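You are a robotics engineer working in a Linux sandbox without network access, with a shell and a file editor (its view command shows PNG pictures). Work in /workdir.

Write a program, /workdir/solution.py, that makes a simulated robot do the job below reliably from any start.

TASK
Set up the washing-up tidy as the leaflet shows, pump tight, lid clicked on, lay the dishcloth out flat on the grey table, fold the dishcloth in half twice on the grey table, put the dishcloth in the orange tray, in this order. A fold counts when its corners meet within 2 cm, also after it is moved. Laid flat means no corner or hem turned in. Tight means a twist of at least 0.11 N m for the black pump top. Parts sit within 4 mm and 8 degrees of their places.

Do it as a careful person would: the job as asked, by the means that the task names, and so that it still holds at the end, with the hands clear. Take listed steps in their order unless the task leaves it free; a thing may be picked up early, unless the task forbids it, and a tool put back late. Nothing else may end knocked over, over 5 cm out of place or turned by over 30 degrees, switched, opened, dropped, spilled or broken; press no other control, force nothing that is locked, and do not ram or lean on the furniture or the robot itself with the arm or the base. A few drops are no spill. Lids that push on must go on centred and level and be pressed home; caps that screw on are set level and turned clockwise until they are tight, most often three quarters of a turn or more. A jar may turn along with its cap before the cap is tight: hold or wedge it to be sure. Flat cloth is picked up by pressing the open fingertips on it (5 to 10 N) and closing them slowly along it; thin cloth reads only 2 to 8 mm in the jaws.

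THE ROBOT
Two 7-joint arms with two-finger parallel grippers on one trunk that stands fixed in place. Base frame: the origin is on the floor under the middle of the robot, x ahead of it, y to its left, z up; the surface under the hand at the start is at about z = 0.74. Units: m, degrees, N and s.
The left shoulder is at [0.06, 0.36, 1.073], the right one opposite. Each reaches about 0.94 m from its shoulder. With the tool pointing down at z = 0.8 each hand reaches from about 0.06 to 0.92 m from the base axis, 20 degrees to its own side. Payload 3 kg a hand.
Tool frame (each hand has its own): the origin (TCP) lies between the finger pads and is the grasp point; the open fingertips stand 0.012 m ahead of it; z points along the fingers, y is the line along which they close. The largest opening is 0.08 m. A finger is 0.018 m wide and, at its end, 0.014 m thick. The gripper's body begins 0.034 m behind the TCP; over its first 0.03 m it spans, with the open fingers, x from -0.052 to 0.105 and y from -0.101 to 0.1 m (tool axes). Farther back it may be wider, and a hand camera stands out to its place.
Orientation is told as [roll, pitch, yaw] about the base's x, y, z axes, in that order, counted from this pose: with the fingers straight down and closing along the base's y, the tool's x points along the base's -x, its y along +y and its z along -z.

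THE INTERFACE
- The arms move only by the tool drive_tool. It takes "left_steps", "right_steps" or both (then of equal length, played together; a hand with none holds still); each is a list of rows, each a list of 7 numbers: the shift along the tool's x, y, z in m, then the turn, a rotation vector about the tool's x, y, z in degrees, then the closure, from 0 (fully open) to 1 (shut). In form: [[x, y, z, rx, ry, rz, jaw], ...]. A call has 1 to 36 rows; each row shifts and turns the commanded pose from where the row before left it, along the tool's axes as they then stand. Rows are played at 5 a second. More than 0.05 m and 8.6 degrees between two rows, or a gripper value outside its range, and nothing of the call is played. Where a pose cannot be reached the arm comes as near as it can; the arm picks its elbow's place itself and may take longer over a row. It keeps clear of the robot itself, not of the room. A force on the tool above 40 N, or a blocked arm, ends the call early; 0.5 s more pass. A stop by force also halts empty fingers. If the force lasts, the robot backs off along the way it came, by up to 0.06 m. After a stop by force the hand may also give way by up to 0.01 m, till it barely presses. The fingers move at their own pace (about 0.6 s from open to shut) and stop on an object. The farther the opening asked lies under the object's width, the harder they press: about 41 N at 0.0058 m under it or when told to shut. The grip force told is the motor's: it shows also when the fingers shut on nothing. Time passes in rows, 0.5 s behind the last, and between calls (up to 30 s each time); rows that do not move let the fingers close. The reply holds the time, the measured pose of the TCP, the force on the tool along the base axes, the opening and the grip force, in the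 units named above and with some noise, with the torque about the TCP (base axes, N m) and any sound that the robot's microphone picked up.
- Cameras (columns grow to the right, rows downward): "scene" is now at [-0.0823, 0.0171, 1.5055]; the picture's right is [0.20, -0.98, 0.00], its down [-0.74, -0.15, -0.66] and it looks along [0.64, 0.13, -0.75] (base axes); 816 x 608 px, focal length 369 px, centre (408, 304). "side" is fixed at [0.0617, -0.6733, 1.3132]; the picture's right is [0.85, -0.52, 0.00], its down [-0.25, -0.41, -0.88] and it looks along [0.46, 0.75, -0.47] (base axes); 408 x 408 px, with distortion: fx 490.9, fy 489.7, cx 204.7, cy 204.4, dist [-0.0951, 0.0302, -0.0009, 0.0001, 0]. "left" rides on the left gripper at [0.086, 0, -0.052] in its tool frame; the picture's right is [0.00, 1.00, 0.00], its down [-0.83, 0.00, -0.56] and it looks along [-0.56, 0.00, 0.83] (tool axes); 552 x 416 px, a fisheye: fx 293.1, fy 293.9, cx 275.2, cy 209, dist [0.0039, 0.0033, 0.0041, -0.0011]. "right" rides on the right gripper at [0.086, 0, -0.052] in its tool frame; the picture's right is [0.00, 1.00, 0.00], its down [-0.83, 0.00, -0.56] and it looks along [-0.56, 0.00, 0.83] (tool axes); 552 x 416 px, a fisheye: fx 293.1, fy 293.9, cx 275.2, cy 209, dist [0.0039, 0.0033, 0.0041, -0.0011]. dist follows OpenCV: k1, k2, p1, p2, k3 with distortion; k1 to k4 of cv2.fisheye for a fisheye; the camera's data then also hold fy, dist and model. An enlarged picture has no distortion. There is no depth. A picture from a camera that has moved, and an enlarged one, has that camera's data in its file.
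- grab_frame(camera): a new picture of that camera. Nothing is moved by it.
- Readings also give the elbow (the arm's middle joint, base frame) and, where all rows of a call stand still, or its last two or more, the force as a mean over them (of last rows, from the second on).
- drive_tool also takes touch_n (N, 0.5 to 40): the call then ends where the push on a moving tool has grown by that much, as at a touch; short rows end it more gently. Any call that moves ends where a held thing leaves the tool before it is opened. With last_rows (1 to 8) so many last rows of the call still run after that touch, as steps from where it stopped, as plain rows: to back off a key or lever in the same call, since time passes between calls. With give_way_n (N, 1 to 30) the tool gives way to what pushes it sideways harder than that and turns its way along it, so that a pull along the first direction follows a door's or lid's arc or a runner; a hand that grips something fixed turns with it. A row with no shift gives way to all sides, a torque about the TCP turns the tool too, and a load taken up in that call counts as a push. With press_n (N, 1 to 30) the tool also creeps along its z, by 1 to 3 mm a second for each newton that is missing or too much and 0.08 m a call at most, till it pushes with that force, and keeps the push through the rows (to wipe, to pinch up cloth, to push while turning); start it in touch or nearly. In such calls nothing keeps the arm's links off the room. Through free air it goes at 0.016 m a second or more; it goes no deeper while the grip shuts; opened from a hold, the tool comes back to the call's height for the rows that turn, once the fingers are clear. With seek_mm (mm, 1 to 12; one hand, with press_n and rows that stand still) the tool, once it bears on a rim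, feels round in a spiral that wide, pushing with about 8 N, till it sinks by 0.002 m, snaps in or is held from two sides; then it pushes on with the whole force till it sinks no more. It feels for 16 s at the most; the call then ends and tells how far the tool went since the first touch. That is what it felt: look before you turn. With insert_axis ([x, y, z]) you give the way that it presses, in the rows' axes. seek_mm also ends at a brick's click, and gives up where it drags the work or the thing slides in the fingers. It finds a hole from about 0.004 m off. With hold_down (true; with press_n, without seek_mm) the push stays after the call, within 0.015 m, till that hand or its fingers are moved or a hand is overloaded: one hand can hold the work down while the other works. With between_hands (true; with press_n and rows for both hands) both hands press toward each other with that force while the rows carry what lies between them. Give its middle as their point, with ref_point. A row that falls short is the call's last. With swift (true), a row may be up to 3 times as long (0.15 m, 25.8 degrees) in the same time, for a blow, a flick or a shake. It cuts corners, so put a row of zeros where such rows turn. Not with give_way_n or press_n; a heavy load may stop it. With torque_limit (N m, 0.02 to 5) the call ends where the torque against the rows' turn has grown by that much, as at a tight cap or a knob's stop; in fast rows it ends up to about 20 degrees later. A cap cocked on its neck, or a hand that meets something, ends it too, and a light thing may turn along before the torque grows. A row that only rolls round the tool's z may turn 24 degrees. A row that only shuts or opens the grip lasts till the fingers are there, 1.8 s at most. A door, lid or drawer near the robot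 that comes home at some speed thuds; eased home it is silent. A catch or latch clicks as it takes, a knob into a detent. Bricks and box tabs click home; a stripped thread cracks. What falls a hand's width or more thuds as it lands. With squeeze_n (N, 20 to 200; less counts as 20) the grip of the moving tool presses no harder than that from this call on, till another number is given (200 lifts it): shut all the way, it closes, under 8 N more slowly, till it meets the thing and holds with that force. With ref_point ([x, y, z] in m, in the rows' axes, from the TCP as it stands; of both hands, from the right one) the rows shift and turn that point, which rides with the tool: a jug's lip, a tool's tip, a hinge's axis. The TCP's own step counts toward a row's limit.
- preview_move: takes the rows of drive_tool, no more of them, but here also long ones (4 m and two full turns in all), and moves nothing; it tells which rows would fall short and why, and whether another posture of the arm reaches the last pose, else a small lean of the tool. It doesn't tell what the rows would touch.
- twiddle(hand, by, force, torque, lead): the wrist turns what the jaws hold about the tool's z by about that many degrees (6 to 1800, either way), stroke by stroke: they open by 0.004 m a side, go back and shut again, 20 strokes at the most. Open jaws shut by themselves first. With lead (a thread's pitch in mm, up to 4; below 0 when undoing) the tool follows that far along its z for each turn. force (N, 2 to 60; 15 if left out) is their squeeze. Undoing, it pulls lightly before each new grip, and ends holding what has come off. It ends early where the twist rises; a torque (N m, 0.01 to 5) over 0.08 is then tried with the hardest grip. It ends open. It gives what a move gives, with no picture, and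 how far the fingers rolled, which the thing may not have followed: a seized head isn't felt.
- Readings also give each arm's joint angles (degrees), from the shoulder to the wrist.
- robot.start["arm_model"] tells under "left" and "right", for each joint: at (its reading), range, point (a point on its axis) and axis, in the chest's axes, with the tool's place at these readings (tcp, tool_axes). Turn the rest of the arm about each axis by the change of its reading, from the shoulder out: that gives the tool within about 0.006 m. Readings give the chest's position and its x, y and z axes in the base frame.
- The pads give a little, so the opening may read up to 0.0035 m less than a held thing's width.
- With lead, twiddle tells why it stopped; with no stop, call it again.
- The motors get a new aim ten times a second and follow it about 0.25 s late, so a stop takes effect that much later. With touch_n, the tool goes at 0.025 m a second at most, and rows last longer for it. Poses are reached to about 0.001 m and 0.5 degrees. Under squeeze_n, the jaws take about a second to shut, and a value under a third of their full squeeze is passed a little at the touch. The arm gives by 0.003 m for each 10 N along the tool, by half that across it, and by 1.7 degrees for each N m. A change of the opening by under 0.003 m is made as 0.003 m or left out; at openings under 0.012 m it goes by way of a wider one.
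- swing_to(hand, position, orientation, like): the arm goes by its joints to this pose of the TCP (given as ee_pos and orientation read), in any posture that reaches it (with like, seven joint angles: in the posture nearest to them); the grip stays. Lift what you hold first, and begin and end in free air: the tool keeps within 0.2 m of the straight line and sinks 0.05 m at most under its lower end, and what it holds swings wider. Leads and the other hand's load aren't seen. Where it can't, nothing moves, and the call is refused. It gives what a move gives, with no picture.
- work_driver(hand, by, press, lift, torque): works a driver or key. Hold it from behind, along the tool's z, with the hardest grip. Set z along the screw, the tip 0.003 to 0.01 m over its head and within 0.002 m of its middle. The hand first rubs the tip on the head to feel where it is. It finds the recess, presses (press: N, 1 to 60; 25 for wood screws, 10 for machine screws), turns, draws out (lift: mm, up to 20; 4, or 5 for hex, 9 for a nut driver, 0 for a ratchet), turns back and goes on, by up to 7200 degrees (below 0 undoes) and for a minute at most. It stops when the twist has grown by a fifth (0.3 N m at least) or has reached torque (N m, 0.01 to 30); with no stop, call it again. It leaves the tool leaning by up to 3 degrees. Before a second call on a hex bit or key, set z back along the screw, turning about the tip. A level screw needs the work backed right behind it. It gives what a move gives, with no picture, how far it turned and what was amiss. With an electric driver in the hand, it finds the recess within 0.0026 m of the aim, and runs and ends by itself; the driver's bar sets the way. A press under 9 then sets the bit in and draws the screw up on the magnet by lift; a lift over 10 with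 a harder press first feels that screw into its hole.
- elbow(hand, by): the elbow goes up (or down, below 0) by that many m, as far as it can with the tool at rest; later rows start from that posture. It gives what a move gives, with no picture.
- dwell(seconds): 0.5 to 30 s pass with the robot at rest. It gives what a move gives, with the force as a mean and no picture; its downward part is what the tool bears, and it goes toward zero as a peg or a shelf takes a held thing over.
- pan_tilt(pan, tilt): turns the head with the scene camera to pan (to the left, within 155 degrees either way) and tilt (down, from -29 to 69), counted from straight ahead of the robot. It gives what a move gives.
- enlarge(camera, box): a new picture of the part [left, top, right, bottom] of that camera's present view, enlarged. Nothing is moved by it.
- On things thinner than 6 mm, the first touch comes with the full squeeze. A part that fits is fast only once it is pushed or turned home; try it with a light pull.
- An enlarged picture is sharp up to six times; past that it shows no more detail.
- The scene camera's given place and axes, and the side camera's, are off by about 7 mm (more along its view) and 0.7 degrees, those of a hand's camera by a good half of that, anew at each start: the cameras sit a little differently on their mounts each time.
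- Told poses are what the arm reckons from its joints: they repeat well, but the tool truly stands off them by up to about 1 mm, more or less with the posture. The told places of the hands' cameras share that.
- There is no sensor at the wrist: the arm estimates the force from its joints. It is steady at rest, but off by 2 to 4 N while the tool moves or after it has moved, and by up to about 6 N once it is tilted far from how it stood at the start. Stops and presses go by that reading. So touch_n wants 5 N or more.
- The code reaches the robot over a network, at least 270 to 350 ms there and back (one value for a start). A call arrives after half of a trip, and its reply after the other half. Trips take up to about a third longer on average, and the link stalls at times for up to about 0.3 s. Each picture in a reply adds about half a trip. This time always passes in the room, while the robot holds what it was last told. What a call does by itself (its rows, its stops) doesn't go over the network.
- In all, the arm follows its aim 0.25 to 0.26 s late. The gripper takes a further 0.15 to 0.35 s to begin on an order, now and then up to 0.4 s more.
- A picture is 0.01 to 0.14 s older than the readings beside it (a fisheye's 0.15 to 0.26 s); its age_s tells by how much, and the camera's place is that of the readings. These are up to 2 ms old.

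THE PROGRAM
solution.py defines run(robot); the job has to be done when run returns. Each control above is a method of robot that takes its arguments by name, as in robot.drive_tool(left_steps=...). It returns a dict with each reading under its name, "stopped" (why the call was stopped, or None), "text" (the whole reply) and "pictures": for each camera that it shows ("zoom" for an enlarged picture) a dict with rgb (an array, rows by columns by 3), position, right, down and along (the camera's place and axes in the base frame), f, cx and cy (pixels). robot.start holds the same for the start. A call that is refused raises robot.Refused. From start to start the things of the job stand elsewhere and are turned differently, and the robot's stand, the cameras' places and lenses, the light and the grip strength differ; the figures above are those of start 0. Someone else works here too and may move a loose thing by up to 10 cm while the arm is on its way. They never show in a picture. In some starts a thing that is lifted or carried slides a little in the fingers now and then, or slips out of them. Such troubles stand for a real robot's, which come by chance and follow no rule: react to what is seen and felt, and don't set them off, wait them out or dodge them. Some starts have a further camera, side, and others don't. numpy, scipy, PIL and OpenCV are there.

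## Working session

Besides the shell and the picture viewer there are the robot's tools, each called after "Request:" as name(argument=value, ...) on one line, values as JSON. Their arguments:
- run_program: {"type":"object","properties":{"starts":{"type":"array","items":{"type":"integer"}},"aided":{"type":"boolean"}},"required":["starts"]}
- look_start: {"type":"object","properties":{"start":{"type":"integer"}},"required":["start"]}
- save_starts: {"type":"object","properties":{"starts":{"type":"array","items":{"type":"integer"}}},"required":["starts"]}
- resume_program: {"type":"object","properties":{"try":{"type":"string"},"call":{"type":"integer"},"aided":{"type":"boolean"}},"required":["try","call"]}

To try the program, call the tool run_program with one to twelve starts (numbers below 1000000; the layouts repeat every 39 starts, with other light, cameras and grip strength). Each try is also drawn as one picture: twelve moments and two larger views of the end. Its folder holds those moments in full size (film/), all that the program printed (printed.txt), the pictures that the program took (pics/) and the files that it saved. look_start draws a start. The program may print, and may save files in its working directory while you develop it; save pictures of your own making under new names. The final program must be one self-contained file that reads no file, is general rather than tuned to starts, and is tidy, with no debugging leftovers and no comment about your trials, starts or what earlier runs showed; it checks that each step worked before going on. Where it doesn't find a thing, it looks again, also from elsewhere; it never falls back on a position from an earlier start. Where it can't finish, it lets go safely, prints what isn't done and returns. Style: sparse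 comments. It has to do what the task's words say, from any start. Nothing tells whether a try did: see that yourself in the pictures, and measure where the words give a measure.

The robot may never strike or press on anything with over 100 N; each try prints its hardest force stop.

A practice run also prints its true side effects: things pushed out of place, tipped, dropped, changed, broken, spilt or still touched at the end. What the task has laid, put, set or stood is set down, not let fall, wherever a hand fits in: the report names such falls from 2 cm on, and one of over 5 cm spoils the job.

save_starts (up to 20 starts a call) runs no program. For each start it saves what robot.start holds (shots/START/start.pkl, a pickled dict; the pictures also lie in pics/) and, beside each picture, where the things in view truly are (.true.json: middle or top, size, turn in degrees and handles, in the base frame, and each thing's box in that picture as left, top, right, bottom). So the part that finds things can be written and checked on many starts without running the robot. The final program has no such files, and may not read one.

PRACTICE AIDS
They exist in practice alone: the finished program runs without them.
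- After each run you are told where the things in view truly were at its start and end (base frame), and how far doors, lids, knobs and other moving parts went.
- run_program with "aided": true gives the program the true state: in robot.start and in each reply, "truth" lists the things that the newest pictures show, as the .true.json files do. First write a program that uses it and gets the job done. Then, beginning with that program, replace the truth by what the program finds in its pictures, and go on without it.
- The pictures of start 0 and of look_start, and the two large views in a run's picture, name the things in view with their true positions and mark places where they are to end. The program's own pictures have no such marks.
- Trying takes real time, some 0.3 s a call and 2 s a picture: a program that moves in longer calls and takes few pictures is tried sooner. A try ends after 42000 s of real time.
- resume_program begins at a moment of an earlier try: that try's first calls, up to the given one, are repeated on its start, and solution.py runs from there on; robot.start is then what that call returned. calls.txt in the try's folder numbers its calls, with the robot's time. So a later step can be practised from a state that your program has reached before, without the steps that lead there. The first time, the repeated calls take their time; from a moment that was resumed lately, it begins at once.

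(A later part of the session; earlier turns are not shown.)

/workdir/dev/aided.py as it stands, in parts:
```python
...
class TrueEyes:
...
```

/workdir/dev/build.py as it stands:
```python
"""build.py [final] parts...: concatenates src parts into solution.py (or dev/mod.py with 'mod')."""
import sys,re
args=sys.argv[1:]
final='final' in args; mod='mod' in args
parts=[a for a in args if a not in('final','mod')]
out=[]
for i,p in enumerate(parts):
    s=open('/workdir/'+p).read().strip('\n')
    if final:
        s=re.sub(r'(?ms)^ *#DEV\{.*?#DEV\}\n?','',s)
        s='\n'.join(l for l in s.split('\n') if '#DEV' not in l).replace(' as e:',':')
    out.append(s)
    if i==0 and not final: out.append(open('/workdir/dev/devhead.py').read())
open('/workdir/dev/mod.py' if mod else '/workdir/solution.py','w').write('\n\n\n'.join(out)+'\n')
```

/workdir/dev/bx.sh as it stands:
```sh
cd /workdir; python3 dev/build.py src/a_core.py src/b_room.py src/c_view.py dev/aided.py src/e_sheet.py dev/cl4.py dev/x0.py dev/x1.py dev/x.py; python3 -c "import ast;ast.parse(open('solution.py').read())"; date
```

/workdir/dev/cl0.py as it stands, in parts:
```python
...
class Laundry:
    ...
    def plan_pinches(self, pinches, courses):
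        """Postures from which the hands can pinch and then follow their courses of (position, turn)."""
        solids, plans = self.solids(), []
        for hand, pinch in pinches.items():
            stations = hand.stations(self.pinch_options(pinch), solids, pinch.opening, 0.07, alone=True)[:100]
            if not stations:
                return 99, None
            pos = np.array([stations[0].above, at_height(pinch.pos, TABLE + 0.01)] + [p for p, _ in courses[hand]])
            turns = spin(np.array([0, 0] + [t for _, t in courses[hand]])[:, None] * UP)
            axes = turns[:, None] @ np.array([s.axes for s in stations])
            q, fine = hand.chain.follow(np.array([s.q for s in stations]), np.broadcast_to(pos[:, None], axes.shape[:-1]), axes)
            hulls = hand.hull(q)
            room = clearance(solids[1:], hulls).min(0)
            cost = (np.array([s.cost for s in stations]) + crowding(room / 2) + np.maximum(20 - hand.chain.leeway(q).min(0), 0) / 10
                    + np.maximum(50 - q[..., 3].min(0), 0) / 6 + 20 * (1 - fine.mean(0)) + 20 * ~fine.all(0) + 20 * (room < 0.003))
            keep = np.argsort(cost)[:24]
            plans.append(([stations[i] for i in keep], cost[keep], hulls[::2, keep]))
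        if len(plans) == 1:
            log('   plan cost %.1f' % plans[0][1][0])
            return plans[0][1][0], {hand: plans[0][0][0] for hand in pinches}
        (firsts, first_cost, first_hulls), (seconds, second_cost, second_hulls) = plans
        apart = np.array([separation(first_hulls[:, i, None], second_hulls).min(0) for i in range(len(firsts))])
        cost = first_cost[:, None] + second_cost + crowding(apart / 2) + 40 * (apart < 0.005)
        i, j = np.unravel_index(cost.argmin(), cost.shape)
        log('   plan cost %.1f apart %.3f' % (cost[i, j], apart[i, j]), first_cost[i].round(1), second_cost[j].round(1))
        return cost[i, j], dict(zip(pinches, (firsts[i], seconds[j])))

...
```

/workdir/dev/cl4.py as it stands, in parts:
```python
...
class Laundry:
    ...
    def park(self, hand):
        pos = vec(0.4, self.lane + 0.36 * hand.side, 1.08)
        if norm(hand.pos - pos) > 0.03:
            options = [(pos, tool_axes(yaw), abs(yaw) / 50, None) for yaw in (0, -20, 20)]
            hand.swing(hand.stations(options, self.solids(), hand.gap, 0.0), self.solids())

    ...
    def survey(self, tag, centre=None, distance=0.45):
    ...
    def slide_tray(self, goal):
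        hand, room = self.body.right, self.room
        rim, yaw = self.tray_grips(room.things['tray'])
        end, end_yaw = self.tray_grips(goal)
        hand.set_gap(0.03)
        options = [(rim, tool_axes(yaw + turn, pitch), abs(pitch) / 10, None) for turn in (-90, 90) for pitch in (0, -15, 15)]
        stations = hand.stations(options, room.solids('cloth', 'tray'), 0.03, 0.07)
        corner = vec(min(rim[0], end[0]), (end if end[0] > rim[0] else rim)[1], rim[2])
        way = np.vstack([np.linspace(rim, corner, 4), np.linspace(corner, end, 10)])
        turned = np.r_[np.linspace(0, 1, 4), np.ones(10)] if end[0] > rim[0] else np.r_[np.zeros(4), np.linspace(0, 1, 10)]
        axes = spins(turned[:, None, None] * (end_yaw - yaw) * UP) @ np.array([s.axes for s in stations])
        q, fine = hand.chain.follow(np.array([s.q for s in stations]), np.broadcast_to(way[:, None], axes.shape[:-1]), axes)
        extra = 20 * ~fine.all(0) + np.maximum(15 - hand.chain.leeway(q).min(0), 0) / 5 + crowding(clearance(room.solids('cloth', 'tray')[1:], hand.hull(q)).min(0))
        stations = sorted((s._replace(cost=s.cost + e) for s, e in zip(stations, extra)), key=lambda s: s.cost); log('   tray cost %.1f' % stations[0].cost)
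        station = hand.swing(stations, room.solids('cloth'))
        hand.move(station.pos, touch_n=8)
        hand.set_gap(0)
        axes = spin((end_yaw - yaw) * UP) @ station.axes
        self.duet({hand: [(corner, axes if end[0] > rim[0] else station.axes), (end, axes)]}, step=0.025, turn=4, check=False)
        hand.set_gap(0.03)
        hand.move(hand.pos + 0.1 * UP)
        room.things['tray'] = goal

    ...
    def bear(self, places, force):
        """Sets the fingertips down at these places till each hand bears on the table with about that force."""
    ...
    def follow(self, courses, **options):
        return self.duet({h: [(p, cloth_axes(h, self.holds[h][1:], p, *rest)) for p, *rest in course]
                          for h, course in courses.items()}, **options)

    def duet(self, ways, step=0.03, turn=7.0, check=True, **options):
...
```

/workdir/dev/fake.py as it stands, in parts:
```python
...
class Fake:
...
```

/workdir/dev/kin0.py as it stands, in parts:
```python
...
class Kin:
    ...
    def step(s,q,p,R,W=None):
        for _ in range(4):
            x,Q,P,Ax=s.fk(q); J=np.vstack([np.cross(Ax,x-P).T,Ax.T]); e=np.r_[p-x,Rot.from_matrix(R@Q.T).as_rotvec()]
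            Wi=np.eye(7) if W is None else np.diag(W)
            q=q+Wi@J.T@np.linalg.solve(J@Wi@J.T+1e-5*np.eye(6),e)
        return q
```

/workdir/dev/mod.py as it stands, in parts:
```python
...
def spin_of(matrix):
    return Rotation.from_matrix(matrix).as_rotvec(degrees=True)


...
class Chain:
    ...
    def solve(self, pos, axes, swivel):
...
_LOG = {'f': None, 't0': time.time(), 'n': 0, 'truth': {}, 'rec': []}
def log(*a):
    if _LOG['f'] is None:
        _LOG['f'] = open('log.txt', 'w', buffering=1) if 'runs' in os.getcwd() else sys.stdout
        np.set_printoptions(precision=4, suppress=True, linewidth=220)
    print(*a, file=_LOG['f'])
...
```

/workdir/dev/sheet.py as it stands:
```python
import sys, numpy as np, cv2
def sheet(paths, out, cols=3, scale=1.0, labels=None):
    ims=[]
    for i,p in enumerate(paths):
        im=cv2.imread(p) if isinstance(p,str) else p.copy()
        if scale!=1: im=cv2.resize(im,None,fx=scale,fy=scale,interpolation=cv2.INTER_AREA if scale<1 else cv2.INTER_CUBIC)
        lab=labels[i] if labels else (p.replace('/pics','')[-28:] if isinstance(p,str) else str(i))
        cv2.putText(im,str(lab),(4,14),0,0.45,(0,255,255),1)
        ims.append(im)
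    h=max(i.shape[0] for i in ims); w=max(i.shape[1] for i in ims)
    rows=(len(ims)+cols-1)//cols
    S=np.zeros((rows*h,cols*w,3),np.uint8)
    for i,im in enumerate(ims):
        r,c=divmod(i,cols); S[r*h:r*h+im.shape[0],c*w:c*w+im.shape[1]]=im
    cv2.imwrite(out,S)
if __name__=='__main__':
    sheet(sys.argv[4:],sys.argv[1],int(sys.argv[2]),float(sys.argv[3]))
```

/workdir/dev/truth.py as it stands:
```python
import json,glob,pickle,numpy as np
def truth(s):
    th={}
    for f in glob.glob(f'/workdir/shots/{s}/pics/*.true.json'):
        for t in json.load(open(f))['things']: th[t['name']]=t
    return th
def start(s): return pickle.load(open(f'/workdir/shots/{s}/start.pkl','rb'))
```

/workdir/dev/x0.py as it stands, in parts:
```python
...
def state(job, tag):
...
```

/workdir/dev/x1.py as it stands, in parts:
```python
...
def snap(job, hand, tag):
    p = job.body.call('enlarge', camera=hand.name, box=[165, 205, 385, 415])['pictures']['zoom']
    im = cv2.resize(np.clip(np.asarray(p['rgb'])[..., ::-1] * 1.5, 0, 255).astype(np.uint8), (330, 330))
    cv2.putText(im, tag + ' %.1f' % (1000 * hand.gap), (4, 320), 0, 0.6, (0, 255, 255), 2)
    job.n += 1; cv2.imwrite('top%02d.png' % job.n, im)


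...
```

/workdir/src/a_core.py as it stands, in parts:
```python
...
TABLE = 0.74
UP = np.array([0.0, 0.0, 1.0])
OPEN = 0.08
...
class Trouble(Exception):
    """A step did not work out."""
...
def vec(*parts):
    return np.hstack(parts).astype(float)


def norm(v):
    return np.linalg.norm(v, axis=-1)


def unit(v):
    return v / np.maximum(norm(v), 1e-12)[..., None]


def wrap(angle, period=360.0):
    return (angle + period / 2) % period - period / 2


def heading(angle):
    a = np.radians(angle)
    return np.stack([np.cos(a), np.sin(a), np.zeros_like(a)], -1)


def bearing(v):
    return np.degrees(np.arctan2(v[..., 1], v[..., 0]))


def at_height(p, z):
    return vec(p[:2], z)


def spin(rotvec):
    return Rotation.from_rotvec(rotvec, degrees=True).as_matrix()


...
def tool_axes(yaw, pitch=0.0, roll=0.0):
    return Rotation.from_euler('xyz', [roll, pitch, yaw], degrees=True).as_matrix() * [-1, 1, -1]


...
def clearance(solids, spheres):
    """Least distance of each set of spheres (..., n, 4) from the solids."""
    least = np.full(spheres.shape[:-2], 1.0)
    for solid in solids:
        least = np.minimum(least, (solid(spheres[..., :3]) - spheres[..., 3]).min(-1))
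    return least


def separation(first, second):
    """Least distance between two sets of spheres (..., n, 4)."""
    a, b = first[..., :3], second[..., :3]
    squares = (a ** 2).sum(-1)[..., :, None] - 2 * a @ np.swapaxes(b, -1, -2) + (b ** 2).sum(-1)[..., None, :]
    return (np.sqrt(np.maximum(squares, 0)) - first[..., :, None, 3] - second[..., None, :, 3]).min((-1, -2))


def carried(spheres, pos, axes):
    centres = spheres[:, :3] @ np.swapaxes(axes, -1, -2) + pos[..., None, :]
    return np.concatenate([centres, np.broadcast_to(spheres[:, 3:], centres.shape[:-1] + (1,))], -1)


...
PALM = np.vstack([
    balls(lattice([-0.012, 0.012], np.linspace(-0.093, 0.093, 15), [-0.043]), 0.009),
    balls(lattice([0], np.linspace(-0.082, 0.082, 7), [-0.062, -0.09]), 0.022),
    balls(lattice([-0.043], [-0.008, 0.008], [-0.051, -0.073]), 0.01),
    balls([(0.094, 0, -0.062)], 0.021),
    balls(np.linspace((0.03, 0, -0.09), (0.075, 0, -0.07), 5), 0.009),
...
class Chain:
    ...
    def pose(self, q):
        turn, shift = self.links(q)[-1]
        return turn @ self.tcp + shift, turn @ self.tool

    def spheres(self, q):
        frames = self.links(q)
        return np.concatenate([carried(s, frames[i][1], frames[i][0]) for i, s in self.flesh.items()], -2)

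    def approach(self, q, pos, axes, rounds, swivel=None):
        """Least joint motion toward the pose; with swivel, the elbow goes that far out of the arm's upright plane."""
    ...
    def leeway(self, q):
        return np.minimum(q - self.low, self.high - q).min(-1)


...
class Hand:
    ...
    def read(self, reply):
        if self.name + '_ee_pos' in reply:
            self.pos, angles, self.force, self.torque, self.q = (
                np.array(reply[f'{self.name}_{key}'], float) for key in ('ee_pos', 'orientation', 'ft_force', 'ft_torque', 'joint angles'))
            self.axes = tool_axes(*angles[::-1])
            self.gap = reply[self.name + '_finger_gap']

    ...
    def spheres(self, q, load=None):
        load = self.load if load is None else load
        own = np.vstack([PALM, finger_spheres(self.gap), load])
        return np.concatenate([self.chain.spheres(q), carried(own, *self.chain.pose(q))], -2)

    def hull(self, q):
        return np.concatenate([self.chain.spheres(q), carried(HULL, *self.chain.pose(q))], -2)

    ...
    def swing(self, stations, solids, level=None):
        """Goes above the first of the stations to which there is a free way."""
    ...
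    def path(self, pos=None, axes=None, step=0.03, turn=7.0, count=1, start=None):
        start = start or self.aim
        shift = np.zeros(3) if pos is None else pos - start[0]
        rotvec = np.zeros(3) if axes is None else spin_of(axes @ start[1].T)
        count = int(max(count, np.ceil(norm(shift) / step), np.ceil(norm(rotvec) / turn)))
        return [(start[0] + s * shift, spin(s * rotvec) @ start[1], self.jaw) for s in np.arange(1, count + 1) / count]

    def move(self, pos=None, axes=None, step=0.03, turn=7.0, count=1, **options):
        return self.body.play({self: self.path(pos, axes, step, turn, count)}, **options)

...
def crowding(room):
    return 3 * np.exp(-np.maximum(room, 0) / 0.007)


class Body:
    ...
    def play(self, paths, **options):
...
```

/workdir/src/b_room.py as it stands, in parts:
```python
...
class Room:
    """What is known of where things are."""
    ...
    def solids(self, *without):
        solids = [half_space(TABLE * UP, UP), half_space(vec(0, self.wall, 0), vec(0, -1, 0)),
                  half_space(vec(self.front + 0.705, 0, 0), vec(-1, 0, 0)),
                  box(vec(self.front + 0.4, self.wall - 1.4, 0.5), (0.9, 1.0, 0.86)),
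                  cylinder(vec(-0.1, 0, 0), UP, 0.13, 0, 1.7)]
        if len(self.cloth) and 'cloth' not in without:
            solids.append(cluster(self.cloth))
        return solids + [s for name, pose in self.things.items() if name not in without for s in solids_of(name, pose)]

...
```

```bash
cd /workdir; sed -i 's|                  cylinder(vec(-0.1, 0, 0), UP, 0.13, 0, 1.7)\]|                  box(vec(-0.03, 0, TABLE / 2), (0.36, 1.1, TABLE)), cylinder(vec(-0.15, 0, 0), UP, 0.1, 0, 1.7)]|; s|.pump.: (.bottle., 0.036)|"pump": ("bottle", 0.04)|' src/b_room.py; sed -i "s|\"pump\": (\"bottle\", 0.04)|'pump': ('bottle', 0.04)|" src/b_room.py; grep -n "bottle', 0.04\|0.36, 1.1" src/b_room.py
cat > dev/x2.py <<'E'
Step = namedtuple('Step', 'pos axes gap')


def choose(job, candidates, rise=0.07):
    """candidates: {hand: [(cost, [Step], tag)]}; the cheapest courses that the arms can follow together."""
    solids, plans = job.solids(), []
    for hand, courses in candidates.items():
        options = [(steps[0].pos, steps[0].axes, cost, n) for n, (cost, steps, _) in enumerate(courses)]
        stations = hand.stations(options, solids, courses[0][1][0].gap, rise, alone=True, keep=len(options))
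        if not stations: return 99, None
        pos, axes = (np.array([[step[i] for step in courses[s.tag][1]] for s in stations]).swapaxes(0, 1) for i in range(2))
        q, fine = hand.chain.follow(np.array([s.q for s in stations]), pos, axes)
        hulls = hand.hull(q)
        room = np.minimum(clearance(solids[1:], hand.chain.spheres(q)) / 2, clearance(solids[1:], carried(PALM, pos, axes))).min(0)
        cost = (np.array([s.cost for s in stations]) + np.maximum(20 - hand.chain.leeway(q).min(0), 0) / 10 + np.maximum(50 - q[..., 3].min(0), 0) / 6
                + 20 * (1 - fine.mean(0)) + 20 * ~fine.all(0) + crowding(room) + 20 * (room < 0.002))
        keep = np.argsort(cost)[:24]
        plans.append(([(stations[i], *courses[stations[i].tag][1:]) for i in keep], cost[keep], hulls[:, keep]))
    if len(plans) == 1:
        return plans[0][1][0], dict(zip(candidates, plans[0][0]))
    (firsts, first_cost, first_hulls), (seconds, second_cost, second_hulls) = plans
    apart = np.array([separation(first_hulls[:, i, None], second_hulls).min(0) for i in range(len(firsts))])
    cost = first_cost[:, None] + second_cost + crowding(apart / 2) + 40 * (apart < 0.004)
    i, j = np.unravel_index(cost.argmin(), cost.shape)
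    log('   apart %.3f' % apart[i, j])
    return cost[i, j], dict(zip(candidates, (firsts[i], seconds[j])))


def arrive(job, plan):
    job.body.play({h: [(h.aim.pos, h.aim.axes, 1 - steps[0].gap / OPEN)] for h, (_, steps, _) in plan.items()})
    middle = np.mean([station.pos for station, *_ in plan.values()], 0)
    for n, hand in enumerate(sorted(plan, key=lambda h: h.side)):
        if n == 0: job.park(hand.other)
        station = plan[hand][0]
        aside = station.above + 0.04 * unit(at_height(station.pos - middle, 0)) + 0.02 * UP
        q = hand.chain.approach(station.q, aside, station.axes, 5)
        if len(plan) == 2 and norm(hand.chain.pose(q)[0] - aside) < 0.001 and q[3] > 30:
            station = station._replace(above=aside, q=q)
        hand.swing([station], job.solids())
    job.duet({h: [(s.above, s.axes), (s.pos, s.axes)] for h, (s, *_) in plan.items()}, step=0.025)


def perform(job, plan, first, last, step=0.02, turn=7.0, jaw=0.01, **options):
    paths = {h: [] for h in plan}
    for goals in zip(*(steps[first:last] for _, steps, _ in plan.values())):
        starts = {h: paths[h][-1] if paths[h] else (*h.aim, h.jaw) for h in plan}
        count = max(max(len(h.path(g.pos, g.axes, step, turn, start=starts[h])), np.ceil(abs(OPEN * (1 - starts[h][2]) - g.gap) / jaw)) for h, g in zip(plan, goals))
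        for h, g in zip(plan, goals):
            way = h.path(g.pos, g.axes, step, turn, count, starts[h])
            paths[h] += [(p, a, j) for (p, a, _), j in zip(way, np.linspace(starts[h][2], 1 - g.gap / OPEN, len(way) + 1)[1:])]
    return job.body.play(paths, **options)


def slide(job, start, end, turn, thick, force=4, gap=0.07):
    plans = []
    for hand in job.hands:
        courses = [(0, [Step(at_height(start + s * (end - start), TABLE + 0.028), tool_axes(yaw + s * turn), gap) for s in np.linspace(0, 1, 9)], yaw) for yaw in np.arange(-180, 180, 30.0)]
        plans.append(choose(job, {hand: courses}))
    cost, plan = min(plans, key=lambda p: p[0])
    (hand, (station, steps, yaw)), = plan.items()
    log('   slide', hand.name, yaw, 'cost %.1f' % cost)
    arrive(job, plan)
    job.thick = thick
    job.bear({hand: start}, force)
    job.duet({hand: [(at_height(s.pos, hand.aim.pos[2]), s.axes) for s in steps[1:]]}, step=0.012, turn=6, check=False)
    hand.move(hand.aim.pos + 0.08 * UP, step=0.02)


def page_course(tip, inward, overhang, goal, length, flip, lean, tilt=35, depth=0.021, end_tilt=35, end_height=0.038, short=0.019):
    d = heading(inward); across = np.cross(d, UP)
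    turned = lambda a: spin(a * across) @ spin(lean * d) @ tool_axes(inward + flip)
    z = np.sin(np.radians(tilt)) * d - np.cos(np.radians(tilt)) * UP
    y = np.cos(np.radians(tilt)) * d + np.sin(np.radians(tilt)) * UP
    tip = at_height(tip, TABLE)
    lower = lambda s, h, gap: Step(tip + s * d + h * UP - 0.012 * z + gap / 2 * y, turned(tilt), gap)
    under = depth * np.sin(np.radians(tilt))
    sunk = min(0.03, 0.078 * np.sin(np.radians(tilt)) - 0.012)
    rest = overhang - depth
    top = (overhang - rest * np.sin(np.radians(tilt)), 0.004 + rest * np.cos(np.radians(tilt)))
    steps = [lower(-0.01, 0.025, 0.078), lower(-0.01, -sunk, 0.078), lower(under, -sunk, 0.078), lower(under, -0.012, 0.078), lower((under + top[0]) / 2 - 0.002, 0.002, 0.078),
             lower(*top, 0.06), lower(*top, 0.014), lower(*top, 0)]
    goal = at_height(goal, TABLE); span = norm(goal - tip); way = unit(goal - tip)
    for s, h, a in [(-0.72, 0.5, tilt), (-0.35, 0.75, 22), (0, 0.82, 0), (0.35, 0.72, -20), (0.62, 0.48, -end_tilt)]:
        steps.append(Step(tip + (1 + s) * span / 2 * way + h * length / 2 * UP, turned(a), 0))
    end = goal - short * way + end_height * UP
    steps += [Step(end, turned(-end_tilt), 0), Step(end, turned(-end_tilt), 0.014), Step(end + 0.004 * UP, turned(-end_tilt), 0.022),
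              Step(end + 0.045 * way + 0.015 * UP, turned(-end_tilt), 0.022), Step(end + 0.05 * way + 0.07 * UP, turned(-end_tilt), 0.022)]
    return steps


def page(job, tag, tips, goals, length, leans=(0,), **kw):
    """tips, goals: left first"""
    plans = []
    for hands in ([job.hands] if len(tips) == 2 else [(h,) for h in job.hands]):
        plans.append(choose(job, {h: [(abs(lean) / 15, page_course(t, 0, job.room.front - t[0], g, length, flip, lean, **kw), (flip, lean)) for flip in (-90, 90) for lean in leans] for h, t, g in zip(hands, tips, goals)}, 0.05))
    cost, plan = min(plans, key=lambda p: p[0])
    print(tag, 'cost %.1f' % cost, {h.name: p[2] for h, p in plan.items()})
    if cost > 19: raise Trouble('no plan')
    hand = list(plan)[0]
    arrive(job, plan)
    perform(job, plan, 1, 3, step=0.012, touch_n=10); snap(job, hand, 'under'); state(job, 'under')
    perform(job, plan, 3, 6, step=0.005); snap(job, hand, 'raised'); state(job, 'raised')
    perform(job, plan, 6, 8, step=0.006); job.body.play({h: h.path(count=2) for h in plan}); snap(job, hand, 'shut'); state(job, 'shut')
    print('   gaps', [h.gap for h in plan])
    perform(job, plan, 8, 11); snap(job, hand, 'top'); state(job, 'top')
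    perform(job, plan, 11, 14, step=0.015); snap(job, hand, 'end'); state(job, 'end')
    perform(job, plan, 14, 18, step=0.012); snap(job, hand, 'free'); return state(job, 'free')
E
cat > dev/x.py <<'E'
def run(robot):
    body, room, job = setup(robot)
    left, right = job.hands
    try:
        C = state(job, 'flat')
        near = np.argsort(C[:, 0])[:2]; near = near[np.argsort(-C[near, 1])]
        far = [3 - i for i in near]
        mid = C[near].mean(0); d = unit(at_height(C[far].mean(0) - mid, 0))
        slide(job, mid + 0.12 * d, vec(room.front - 0.03 + 0.12, job.lane, TABLE), -bearing(d), 0)
        C = state(job, 'slid')
        inset = lambda P, s: [P[0] + s * unit(P[1] - P[0]), P[1] + s * unit(P[0] - P[1])]
        C = page(job, 'fold1', inset(C[near], 0.025), inset(C[far], 0.025), 0.33)
        job.survey('fold1', at_height(C.mean(0) - vec(0.08, 0, 0), TABLE), 0.38)
        a, b = (C[0] + C[3]) / 2, (C[1] + C[2]) / 2
        u = unit(at_height(b - a, 0)); v = np.cross(UP, u); v *= -np.sign(v[0])
        centre = (a + b) / 2 + 0.08 * v
        turn = wrap(-bearing(u), 180)
        slide(job, centre, vec(room.front - 0.03 + 0.1375, job.lane, TABLE), turn, 0.002)
        C = state(job, 'turned'); v = spin(turn * UP) @ v
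        job.survey('turned', at_height(C.mean(0) + 0.08 * v, TABLE), 0.38)
        a, b = sorted([(C[0] + C[3]) / 2, (C[1] + C[2]) / 2], key=lambda p: p[0])
        C = page(job, 'fold2', [a + 0.055 * v], [b + 0.055 * v], 0.275)
        job.survey('fold2', at_height(C.mean(0) + 0.08 * v - vec(0.06, 0, 0), TABLE), 0.34)
    except Trouble as e:
        print('TROUBLE', e)
    print('ended', time.strftime('%H:%M:%S'))
E
sed -i 's|dev/x1.py dev/x.py|dev/x1.py dev/x2.py dev/x.py|' dev/bx.sh; bash dev/bx.sh
python3 dev/build.py mod src/a_core.py src/b_room.py src/c_view.py dev/aided.py src/e_sheet.py dev/cl4.py dev/x0.py dev/x1.py dev/x2.py dev/x.py
cd dev/v; cat > ../t2.py <<'E'
import sys; sys.path.insert(0,'/workdir/dev')
from fake import *
n=int(sys.argv[1]); mod.start_no=lambda:n
f=Fake(n); f.start['pictures']['zoom']=f.start['pictures']['scene']
pics=f.start['pictures']
def setup(robot):
    body,room=Body(robot),Room(); TrueEyes(body,room); room.cloth=np.zeros((0,4)); room.things.pop('tray'); return body,room,Laundry(body,room)
mod.setup=setup
t=f.T['grey table']['top']; F=t[0]-0.3525; y=t[1]-0.16
P=lambda *pts: np.array([vec(F+a,y+b,TABLE+.001) for a,b in pts])
S={'flat':P((.03,.137),(.03,-.137),(.36,-.137),(.36,.137)),'slid':P((-.03,.137),(-.03,-.137),(.3,-.137),(.3,.137)),'free':P((.3,.137),(.3,-.137),(.3,-.137),(.3,.137)),'turned':P((-.03,.08),(.245,.08),(.245,.08),(-.03,.08))}
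mod.state=lambda job,tag:S.get(tag,S['free'])
mod.Laundry.survey=lambda *a,**k:None
mod.run(f); print('sim',f.t)
E
for n in 0 1 8; do python3 ../t2.py $n 2>&1 | grep -v "^  #\|bear" | cut -c1-200; done
```

```text
54:                  box(vec(-0.03, 0, TABLE / 2), (0.36, 1.1, TABLE)), cylinder(vec(-0.15, 0, 0), UP, 0.1, 0, 1.7)]
62:        holder, height = {'pump': ('bottle', 0.04), 'brush': ('dish', 0.004), 'lid': ('tin', 0.069)}[name]
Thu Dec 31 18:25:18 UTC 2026
   slide right 0.0 cost 0.4
   apart 0.047
fold1 cost 89.7 {'left': (-90, 0), 'right': (90, 0)}
TROUBLE no plan
ended 18:25:19
sim 16.0
   slide right 30.0 cost 0.4
Traceback (most recent call last):
  File "/workdir/dev/v/../t2.py", line 14, in <module>
    mod.run(f); print('sim',f.t)
    ~~~~~~~^^^
  File "/workdir/dev/mod.py", line 1440, in run
    C = page(job, 'fold1', inset(C[near], 0.025), inset(C[far], 0.025), 0.33)
  File "/workdir/dev/mod.py", line 1416, in page
    print(tag, 'cost %.1f' % cost, {h.name: p[2] for h, p in plan.items()})
                                                             ^^^^^^^^^^
AttributeError: 'NoneType' object has no attribute 'items'
   slide right 30.0 cost 0.4
Traceback (most recent call last):
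  File "/workdir/dev/v/../t2.py", line 14, in <module>
    mod.run(f); print('sim',f.t)
    ~~~~~~~^^^
  File "/workdir/dev/mod.py", line 1440, in run
    C = page(job, 'fold1', inset(C[near], 0.025), inset(C[far], 0.025), 0.33)
  File "/workdir/dev/mod.py", line 1416, in page
    print(tag, 'cost %.1f' % cost, {h.name: p[2] for h, p in plan.items()})
                                                             ^^^^^^^^^^
AttributeError: 'NoneType' object has no attribute 'items'
```

```bash
cd /workdir/dev; cat > k2.py <<'E'
from fake import *
f=Fake(8); b=Body(f); h=b.left
for front in (0.296,0.345,0.396):
  for y in (0.0,0.06,0.085,0.11,0.14):
    out=[]
    for tilt in (35,45):
      steps=page_course(vec(front-0.03,y,TABLE),0,0.03,vec(front+0.3,y,TABLE),0.33,90,0,tilt=tilt)
      first=steps[0]._replace(pos=steps[0].pos+0.03*UP); steps=[first]+steps
      pos=np.array([s.pos for s in steps]); axes=np.array([s.axes for s in steps])
      pos2=[];ax2=[]
      for i in range(len(pos)-1):
        for s in (0,.33,.66):
          pos2.append(pos[i]+s*(pos[i+1]-pos[i])); ax2.append(spin(s*spin_of(axes[i+1]@axes[i].T))@axes[i])
      pos=np.array(pos2); axes=np.array(ax2)
      best=(-99,)
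      for flip in (0,180):
        ax=axes@spin(flip*UP)
        for sw in (-0.2,-0.15,-0.07,0,0.07,0.15,0.2):
          q=h.chain.solve(pos[:1],ax[:1],np.array([sw]))[0]
          Q,fine=h.chain.follow(q,pos,ax)
          p,a=h.chain.pose(Q)
          if norm(p-pos).max()<0.002:
            L=np.minimum(Q-h.chain.low,h.chain.high-Q)
            if L.min()>best[0]: best=(round(L.min()),flip,sw,np.unravel_index(L.argmin(),L.shape),np.round(Q[0]),np.round(Q[39]))
      out.append(best)
    print(front,y,*[' '.join(str(x).replace('np.int64','') for x in o) for o in out],sep=' | ')
E
python3 k2.py
```

```text
0.296 | 0.0 | 24 180 0 ((0), (3)) [ 62.  10.   0. 150. -86.  31.  53.] [ 23.  46.  11.  89.  11.  77. -63.] | 24 180 0 ((0), (3)) [ 69.  11.   0. 150. -91.  41.  63.] [ 24.  45.   9.  89.  12.  77. -63.]
0.296 | 0.06 | 16 180 0 ((0), (3)) [ 57.   5.   0. 158. -96.  29.  59.] [ 26.  40.   2.  97.  15.  75. -70.] | 15 180 0 ((0), (3)) [ 65.   5.   0. 159. -99.  40.  67.] [ 28.  40.  -0.  97.  16.  76. -71.]
0.296 | 0.085 | 13 180 0 ((0), (3)) [  54.    2.    0.  161. -100.   28.   61.] [ 27.  39.  -2.  99.  16.  75. -74.] | 11 180 0 ((0), (3)) [  62.    2.    0.  163. -102.   40.   69.] [ 30.  39.  -5.  99.  18.  75. -75.]
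0.296 | 0.11 | 10 180 0 ((0), (3)) [  60.    0.   -8.  164. -105.   28.   63.] [ 35.  38. -14. 102.  22.  76. -80.] | 8 180 0 ((0), (3)) [  69.    0.   -9.  166. -106.   40.   71.] [ 38.  39. -17. 102.  23.  76. -81.]
0.296 | 0.14 | 7 180 0 ((0), (3)) [  48.   -2.   -0.  167. -111.   27.   65.] [ 32.  36. -12. 105.  19.  75. -81.] | 4 180 -0.07 ((2), (3)) [ -21.  -12.   80.  169. -110.   28.   79.] [-29.  58.  58. 104. -31.  79. -46.]
0.345 | 0.0 | -99 | -99
0.345 | 0.06 | 21 180 0 ((0), (3)) [  50.    8.    0.  153. -101.   27.   56.] [ 17.  48.  11.  83.   7.  81. -66.] | 19 180 0 ((0), (3)) [  56.    7.    0.  155. -105.   38.   66.] [ 18.  48.   9.  83.   8.  81. -67.]
0.345 | 0.085 | 18 180 0 ((0), (3)) [  47.    6.    0.  156. -105.   26.   58.] [ 17.  46.   8.  87.   8.  80. -69.] | 16 180 0 ((0), (3)) [  54.    5.    0.  158. -109.   37.   68.] [ 19.  46.   6.  87.   9.  80. -70.]
0.345 | 0.11 | 15 180 0 ((0), (3)) [  44.    4.    0.  159. -110.   25.   61.] [ 17.  44.   6.  89.   9.  79. -72.] | 13 180 0 ((0), (3)) [  51.    3.    0.  161. -113.   37.   70.] [ 19.  44.   3.  89.  10.  79. -73.]
0.345 | 0.14 | 12 180 0 ((0), (3)) [  41.    2.   -1.  162. -117.   24.   64.] [ 18.  43.   1.  92.  10.  79. -76.] | 9 180 0 ((0), (3)) [  56.    1.   -9.  165. -119.   36.   72.] [ 25.  43.  -7.  92.  15.  80. -79.]
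0.396 | 0.0 | -99 | -99
0.396 | 0.06 | -99 | -99
0.396 | 0.085 | -99 | -99
0.396 | 0.11 | -99 | -99
0.396 | 0.14 | -99 | -99
```

```bash
cd /workdir; python3 - <<'E'
s=open('dev/x2.py').read()
s=s.replace("""        pos, axes = (np.array([[step[i] for step in courses[s.tag][1]] for s in stations]).swapaxes(0, 1) for i in range(2))
""","""        pos, axes = (np.array([[step[i] for step in courses[s.tag][1]] for s in stations]).swapaxes(0, 1) for i in range(2))
        pos, axes = np.concatenate([[pos[0] + rise / 2 * UP], pos]), np.concatenate([axes[:1], axes])
""")
s=s.replace("depth=0.021, end_tilt=35, end_height=0.038, short=0.019):","depth=0.021, end_tilt=35):\n    end_height, short = max(0.028, 0.0011 * end_tilt), depth + 0.005 - 0.012 * np.sin(np.radians(end_tilt))")
s=s.replace("(0.35, 0.72, -20), (0.62, 0.48, -end_tilt)","(0.35, 0.72, -0.6 * end_tilt), (0.62, 0.48, -end_tilt)")
s=s.replace("""[(abs(lean) / 15, page_course(t, 0, job.room.front - t[0], g, length, flip, lean, **kw), (flip, lean)) for flip in (-90, 90) for lean in leans] for h, t, g in zip(hands, tips, goals)}, 0.05))""",
"""[(abs(lean) / 15 + (35 - et) / 10, page_course(t, 0, job.room.front - t[0], g, length, flip, lean, end_tilt=et, **kw), (flip, lean, et)) for flip in (-90, 90) for lean in leans for et in (35, 25, 15, 5)] for h, t, g in zip(hands, tips, goals)}, 0.03))""")
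s=s.replace("{h.name: p[2] for h, p in plan.items()})","plan and {h.name: p[2] for h, p in plan.items()})")
s=s.replace("Step(end + 0.045 * way + 0.015 * UP, turned(-end_tilt), 0.022), Step(end + 0.05 * way + 0.07 * UP, turned(-end_tilt), 0.022)]","Step(end + 0.04 * way + 0.004 * UP, turned(-0.8 * end_tilt), 0.022), Step(end + 0.045 * way + 0.07 * UP, turned(-0.5 * end_tilt), 0.022)]")
s=s.replace("Step(end + 0.004 * UP, turned(-end_tilt), 0.022),","Step(end, turned(-end_tilt), 0.022),")
open('dev/x2.py','w').write(s)
s=open('dev/x.py').read()
s=s.replace("    try:\n","    job.lane = 0.0\n    try:\n")
open('dev/x.py','w').write(s)
E
sed -i 's/y=t\[1\]-0.16/y=0/' dev/t2.py
python3 dev/build.py mod src/a_core.py src/b_room.py src/c_view.py dev/aided.py src/e_sheet.py dev/cl4.py dev/x0.py dev/x1.py dev/x2.py dev/x.py
cd dev/v; for n in 0 1 2 5 12 8; do echo == $n; python3 ../t2.py $n 2>&1 | grep -v "^  #\|bear\|gaps\|ended" | cut -c1-200; done
```

```text
== 0
   slide right 0.0 cost 0.4
   apart 0.049
fold1 cost 47.8 {'left': (-90, 0, 25), 'right': (90, 0, 25)}
TROUBLE no plan
sim 16.0
== 1
   slide right 30.0 cost 0.4
   apart 0.014
fold1 cost 49.6 {'left': (-90, 0, 35), 'right': (90, 0, 35)}
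TROUBLE no plan
sim 16.0
== 2
   slide right 30.0 cost 0.4
   apart 0.015
fold1 cost 49.6 {'left': (-90, 0, 35), 'right': (90, 0, 35)}
TROUBLE no plan
sim 16.0
== 5
   slide right 30.0 cost 0.4
   apart 0.036
fold1 cost 46.5 {'left': (-90, 0, 35), 'right': (90, 0, 35)}
TROUBLE no plan
sim 16.0
== 12
   slide right 0.0 cost 0.4
   apart 0.052
fold1 cost 64.1 {'left': (90, 0, 15), 'right': (90, 0, 15)}
TROUBLE no plan
sim 16.0
== 8
   slide right -30.0 cost 0.4
   apart 0.012
fold1 cost 98.2 {'left': (-90, 0, 35), 'right': (90, 0, 5)}
TROUBLE no plan
sim 16.0
```

```bash
cd /workdir; python3 - <<'E'
s=open('dev/x2.py').read()
s=s.replace("""        hulls = hand.hull(q)
""","""        hulls = hand.hull(q)
        if _LOG.get('why'): print(hand.name, 'fine', fine.mean(1).round(1), 'arm', clearance(solids[1:], hand.chain.spheres(q)).min(0).round(3), 'palm', [clearance([s], carried(PALM, pos, axes)).min().round(3) for s in solids[1:]])
""")
open('dev/x2.py','w').write(s)
E
python3 dev/build.py mod src/a_core.py src/b_room.py src/c_view.py dev/aided.py src/e_sheet.py dev/cl4.py dev/x0.py dev/x1.py dev/x2.py dev/x.py
cd dev/v; sed 's/^mod.run/mod._LOG["why"]=1; mod.run/' ../t2.py > ../t3.py; python3 ../t3.py 5 2>&1 | grep -v "^  #\|bear\|gaps\|ended" | tail -12 | cut -c1-400
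```

```text
 0.131 0.046 0.046 0.046 0.131 0.167] palm [np.float64(0.484), np.float64(0.44), np.float64(0.186), np.float64(0.191), np.float64(0.371), np.float64(0.173), np.float64(0.399), np.float64(0.403), np.float64(0.41), np.float64(0.386), np.float64(0.101), np.float64(0.207), np.float64(0.208), np.float64(0.387), np.float64(0.366), np.float64(0.359), np.float64(0.373), np.float64(0.139), np.float64(0.212
right fine [1. 1. 1. 1. 1. 1. 1. 1. 1. 1.] arm [0.186 0.186 0.186 0.186 0.168 0.168 0.168 0.186 0.131 0.131 0.131 0.131
 0.168 0.186 0.168 0.131 0.186 0.168 0.131 0.186 0.168 0.131 0.046 0.046
 0.046 0.046 0.046 0.186 0.168 0.131 0.046 0.186 0.168 0.131 0.046 0.168
 0.131 0.046 0.046 0.046 0.131 0.186] palm [np.float64(0.484), np.float64(0.44), np.float64(0.186), np.float64(0.191), np.float64(0.371), np.float64(0.173), np.float64(0.399), np.float64(0.403), np.float64(0.41), np.float64(0.386), np.float64(0.101), np.float64(0.207), np.float64(0.208), np.float64(0.387), np.float64(0.366), np.float64(0.359), np.float64(0.373), np.float64(0.139), np.float64(0.212
   slide right 30.0 cost 0.4
left fine [1.  1.  0.8 0.8 0.8 1.  1.  0.8 0.8 1.  0.6 0.  0.4 0.4 0.4 0.4 0.4 0.4 0.4] arm [0.092 0.092 0.105 0.105 0.105 0.105 0.065 0.065 0.105 0.105 0.065 0.065 0.065 0.065 0.065 0.065 0.004 0.004 0.004 0.004] palm [np.float64(0.372), np.float64(0.231), np.float64(0.298), np.float64(0.046), np.float64(0.236), np.float64(0.047), np.float64(0.263), np.float64(0.268), np.float64(0.275), np.float6
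right fine [1.  1.  0.8 0.8 0.8 1.  1.  0.8 0.8 1.  0.6 0.  0.4 0.4 0.4 0.4 0.4 0.4 0.4] arm [ 0.054  0.054  0.054  0.054  0.054  0.054 -0.032 -0.032  0.054  0.054 -0.006 -0.006 -0.01  -0.01  -0.018 -0.02   0.004  0.004  0.004  0.004] palm [np.float64(0.596), np.float64(0.231), np.float64(0.074), np.float64(0.046), np.float64(0.236), np.float64(0.225), np.float64(0.487), np.float64(0.492), np.floa
   apart 0.036
fold1 cost 46.5 {'left': (-90, 0, 35), 'right': (90, 0, 35)}
TROUBLE no plan
sim 16.0
```

```bash
cd /workdir; python3 - <<'E'
s=open('dev/x2.py').read()
s=s.replace("""        if _LOG.get('why'): print(hand.name, 'fine', fine.mean(1).round(1), 'arm', clearance(solids[1:], hand.chain.spheres(q)).min(0).round(3), 'palm', [clearance([s], carried(PALM, pos, axes)).min().round(3) for s in solids[1:]])
""","")
s=s.replace("""        q, fine = hand.chain.follow(np.array([s.q for s in stations]), pos, axes)
""","""        pos, axes = refined(pos, axes)
        q, fine = hand.chain.follow(np.array([s.q for s in stations]), pos, axes)
""")
s=s.replace("""def choose(""","""def refined(pos, axes):
    \"\"\"Paths (first index along them) with poses put in between so that no step is long.\"\"\"
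    more_pos, more_axes = [pos[0]], [axes[0]]
    for i in range(len(pos) - 1):
        shift, turn = pos[i + 1] - pos[i], spin_of(axes[i + 1] @ np.swapaxes(axes[i], -1, -2))
        count = int(np.ceil(max(norm(shift).max() / 0.04, norm(turn).max() / 10)))
        for share in np.arange(1, count + 1) / max(count, 1):
            more_pos.append(pos[i] + share * shift)
            more_axes.append(spin(share * turn) @ axes[i])
    return np.array(more_pos), np.array(more_axes)


def choose(""")
s=s.replace("hulls = hand.hull(q)\n","hulls = hand.hull(q[np.linspace(0, len(q) - 1, 14).astype(int)])\n")
s=s.replace("    cost, plan = min(plans, key=lambda p: p[0])\n    print(tag,","    cost, plan = min(plans, key=lambda p: p[0])\n    print(tag, plan and [np.round(p[0].q) for p in plan.values()],")
open('dev/x2.py','w').write(s)
E
python3 dev/build.py mod src/a_core.py src/b_room.py src/c_view.py dev/aided.py src/e_sheet.py dev/cl4.py dev/x0.py dev/x1.py dev/x2.py dev/x.py
cd dev/v; for n in 0 1 2 5 12 8; do echo == $n; python3 ../t2.py $n 2>&1 | grep -v "^  #\|bear\|gaps\|ended" | cut -c1-200; done
```

```text
== 0
   slide right 0.0 cost 0.4
   apart 0.050
fold1 [array([  39.,    8.,   -1.,  153., -114.,   22.,   58.]), array([  39.,    8.,   -1.,  152., -114.,   22.,   58.])] cost 3.5 {'left': (-90, 0, 25), 'right': (90, 0, 25)}
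   slide left -90.0 cost 0.4
fold2 [array([  36.,    7.,   -1.,  154., -119.,   22.,   61.])] cost 0.9 {'left': (-90, 0, 35)}
sim 80.60000000000001
== 1
   slide right 30.0 cost 0.4
   apart 0.018
fold1 [array([  52.,   -0.,   -1.,  164., -105.,   28.,   63.]), array([  52.,    0.,   -1.,  164., -105.,   28.,   63.])] cost 7.3 {'left': (-90, 0, 35), 'right': (90, 0, 35)}
   slide left -120.0 cost 0.4
fold2 [array([ 70.,  23.,   1., 129., -69.,  36.,  41.])] cost 1.7 {'right': (90, 0, 35)}
sim 82.40000000000002
== 2
   slide right 30.0 cost 0.4
   apart 0.018
fold1 [array([  52.,    0.,   -1.,  164., -105.,   28.,   63.]), array([  52.,    0.,   -1.,  164., -105.,   28.,   63.])] cost 7.2 {'left': (-90, 0, 35), 'right': (90, 0, 35)}
   slide left -120.0 cost 0.4
fold2 [array([ 70.,  23.,   1., 129., -69.,  36.,  41.])] cost 1.7 {'right': (90, 0, 35)}
sim 82.40000000000002
== 5
   slide right 30.0 cost 0.4
   apart 0.037
fold1 [array([  45.,    4.,   -1.,  159., -111.,   25.,   61.]), array([  45.,    4.,   -1.,  159., -111.,   25.,   61.])] cost 2.3 {'left': (-90, 0, 35), 'right': (90, 0, 35)}
   slide right 90.0 cost 0.4
fold2 [array([  42.,    2.,   -1.,  161., -116.,   24.,   63.])] cost 1.4 {'left': (-90, 0, 35)}
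sim 82.40000000000002
== 12
   slide right 0.0 cost 0.4
   apart 0.058
fold1 [array([  34.,   12.,   -1.,  146., -116.,   20.,   55.]), array([  34.,   12.,   -1.,  146., -116.,   20.,   55.])] cost 28.4 {'left': (-90, 0, 15), 'right': (90, 0, 15)}
TROUBLE no plan
sim 16.0
== 8
   slide right -30.0 cost 0.4
   apart 0.011
fold1 [array([ 61.,  -3.,  -0., 169., -97.,  30.,  64.]), array([ 61.,  -3.,  -0., 169., -97.,  30.,  64.])] cost 55.1 {'left': (-90, 0, 35), 'right': (90, 0, 15)}
TROUBLE no plan
sim 16.0
```

```bash
cd /workdir; bash dev/bx.sh
```

```text
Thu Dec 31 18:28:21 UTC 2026
```

Request:
resume_program(try="016_start0", call=61, aided=true)

```text
start 0: the program ran to its end; ended at 271 s after 69 calls; force stops 0; side effects: none; picture: runs/024_start0/film.png
truly, at the start (base frame, m): tidy base middle [0.737, 0.398, 0.751], turned 91.0 degrees; brown soap bottle middle [0.527, 0.503, 0.789], turned 24.0 degrees; brush dish middle [0.478, 0.295, 0.754], turned 95.0 degrees; steel tin middle [0.61, 0.525, 0.777], turned -11.0 degrees; round pot brush middle [0.485, 0.383, 0.772], turned 107.0 degrees; black pump top middle [0.606, 0.327, 0.754], turned -64.0 degrees; wooden tin lid middle [0.639, 0.242, 0.748], turned -25.0 degrees; dishcloth middle [0.654, 0.066, 0.756], its own corners [[0.624, 0.073, 0.741], [0.607, 0.003, 0.748], [0.685, -0.021, 0.741], [0.691, 0.191, 0.741]], 28% lying open; grey table top [0.748, 0.14, 0.74], turned -90.0 degrees; tray top [0.556, -0.181, 0.744], turned -96.0 degrees; pump block middle [0.589, 0.422, 0.768], turned -72.0 degrees; orange tray middle [0.556, -0.181, 0.751], turned -96.0 degrees
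truly, at the end (base frame, m): tidy base middle [0.737, 0.398, 0.751], turned 91.0 degrees; brown soap bottle middle [0.527, 0.503, 0.789], turned 24.0 degrees; brush dish middle [0.478, 0.295, 0.754], turned 95.0 degrees; steel tin middle [0.61, 0.525, 0.777], turned -11.0 degrees; round pot brush middle [0.485, 0.383, 0.772], turned 107.0 degrees; black pump top middle [0.606, 0.327, 0.754], turned -64.0 degrees; wooden tin lid middle [0.639, 0.242, 0.748], turned -25.0 degrees; dishcloth middle [0.583, -0.001, 0.744], its own corners [[0.624, -0.084, 0.745], [0.67, -0.078, 0.741], [0.665, -0.077, 0.747], [0.625, -0.083, 0.743]], 28% lying open; grey table top [0.748, 0.14, 0.74], turned -90.0 degrees; tray top [0.945, -0.189, 0.744], turned -90.0 degrees; pump block middle [0.589, 0.422, 0.768], turned -72.0 degrees; tidy leaflet middle [0.95, 0.244, 0.873], turned -91.0 degrees
flat         open 0.98 top  9 ( 440  111   1) ( 452 -164   1) ( 778 -142   3) ( 772  122   1) | 03 332 12 327 01 275 32 264 max 429
slid         open 0.95 top  8 ( 375  137 -14) ( 369 -138 -12) ( 697 -133   3) ( 701  131   1) | 03 326 12 328 01 275 32 264 max 427
fold1 [array([  38.,    9.,   -1.,  151., -115.,   22.,   58.]), array([  38.,    8.,   -1.,  152., -115.,   22.,   58.])] cost 3.8 {'left': (-90, 0, 25), 'right': (90, 0, 25)}
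under        open 0.95 top  8 ( 377  138 -13) ( 370 -138 -12) ( 697 -133   3) ( 701  131   1) | 03 324 12 327 01 276 32 264 max 427
raised       open 0.96 top 39 ( 380  133  25) ( 383 -128  39) ( 697 -133   3) ( 701  131   1) | 03 322 12 316 01 261 32 264 max 414
shut         open 0.96 top 33 ( 379  130  30) ( 374 -127  33) ( 692 -136   2) ( 697  132   1) | 03 319 12 320 01 257 32 268 max 415
   gaps [0.0021, 0.0021]
top          open 0.57 top 153 ( 538  127 152) ( 532 -125 153) ( 692 -136   3) ( 697  132   1) | 03 219 12 220 01 252 32 268 max 341
end          open 0.50 top 45 ( 687  124  43) ( 683 -123  45) ( 692 -136   2) ( 705  130   1) | 03 46 12 46 01 247 32 266 max 266
free         open 0.51 top 12 ( 706  131   7) ( 698 -138   2) ( 693 -136   1) ( 705  131   3) | 03 4 12 5 01 269 32 267 max 269
turned       open 0.50 top  9 ( 639  -78   6) ( 371  -84 -11) ( 377  -79 -13) ( 639  -76   3) | 03 4 12 8 01 269 32 263 max 269
fold2 [array([ 46.,  15.,  -0., 143., -98.,  25.,  49.])] cost 0.6 {'right': (90, 0, 35)}
under        open 0.50 top  9 ( 639  -78   6) ( 371  -82 -12) ( 377  -78 -14) ( 639  -76   3) | 03 4 12 7 01 269 32 263 max 269
raised       open 0.49 top 35 ( 639  -78   6) ( 372  -64   5) ( 373  -59   3) ( 639  -76   3) | 03 4 12 5 01 267 32 267 max 267
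shut         open 0.46 top 33 ( 625  -83   7) ( 357  -63   9) ( 370  -66  -5) ( 626  -81   3) | 03 5 12 19 01 269 32 257 max 270
   gaps [0.0035]
top          open 0.27 top 131 ( 624  -83   7) ( 478  -64 123) ( 482  -69 103) ( 625  -81   3) | 03 5 12 21 01 187 32 175 max 191
end          open 0.22 top 60 ( 624  -83   6) ( 609  -66  60) ( 601  -70  37) ( 625  -81   3) | 03 4 12 25 01 59 32 43 max 61
free         open 0.28 top 17 ( 624  -84   5) ( 670  -78   1) ( 665  -77   7) ( 625  -83   3) | 03 2 12 8 01 47 32 41 max 47
ended 18:40:57
```

```bash
cd /workdir; python3 dev/sheet.py dev/v/a.png 5 0.8 runs/024_start0/top*.png
```

```text
(no output)
```

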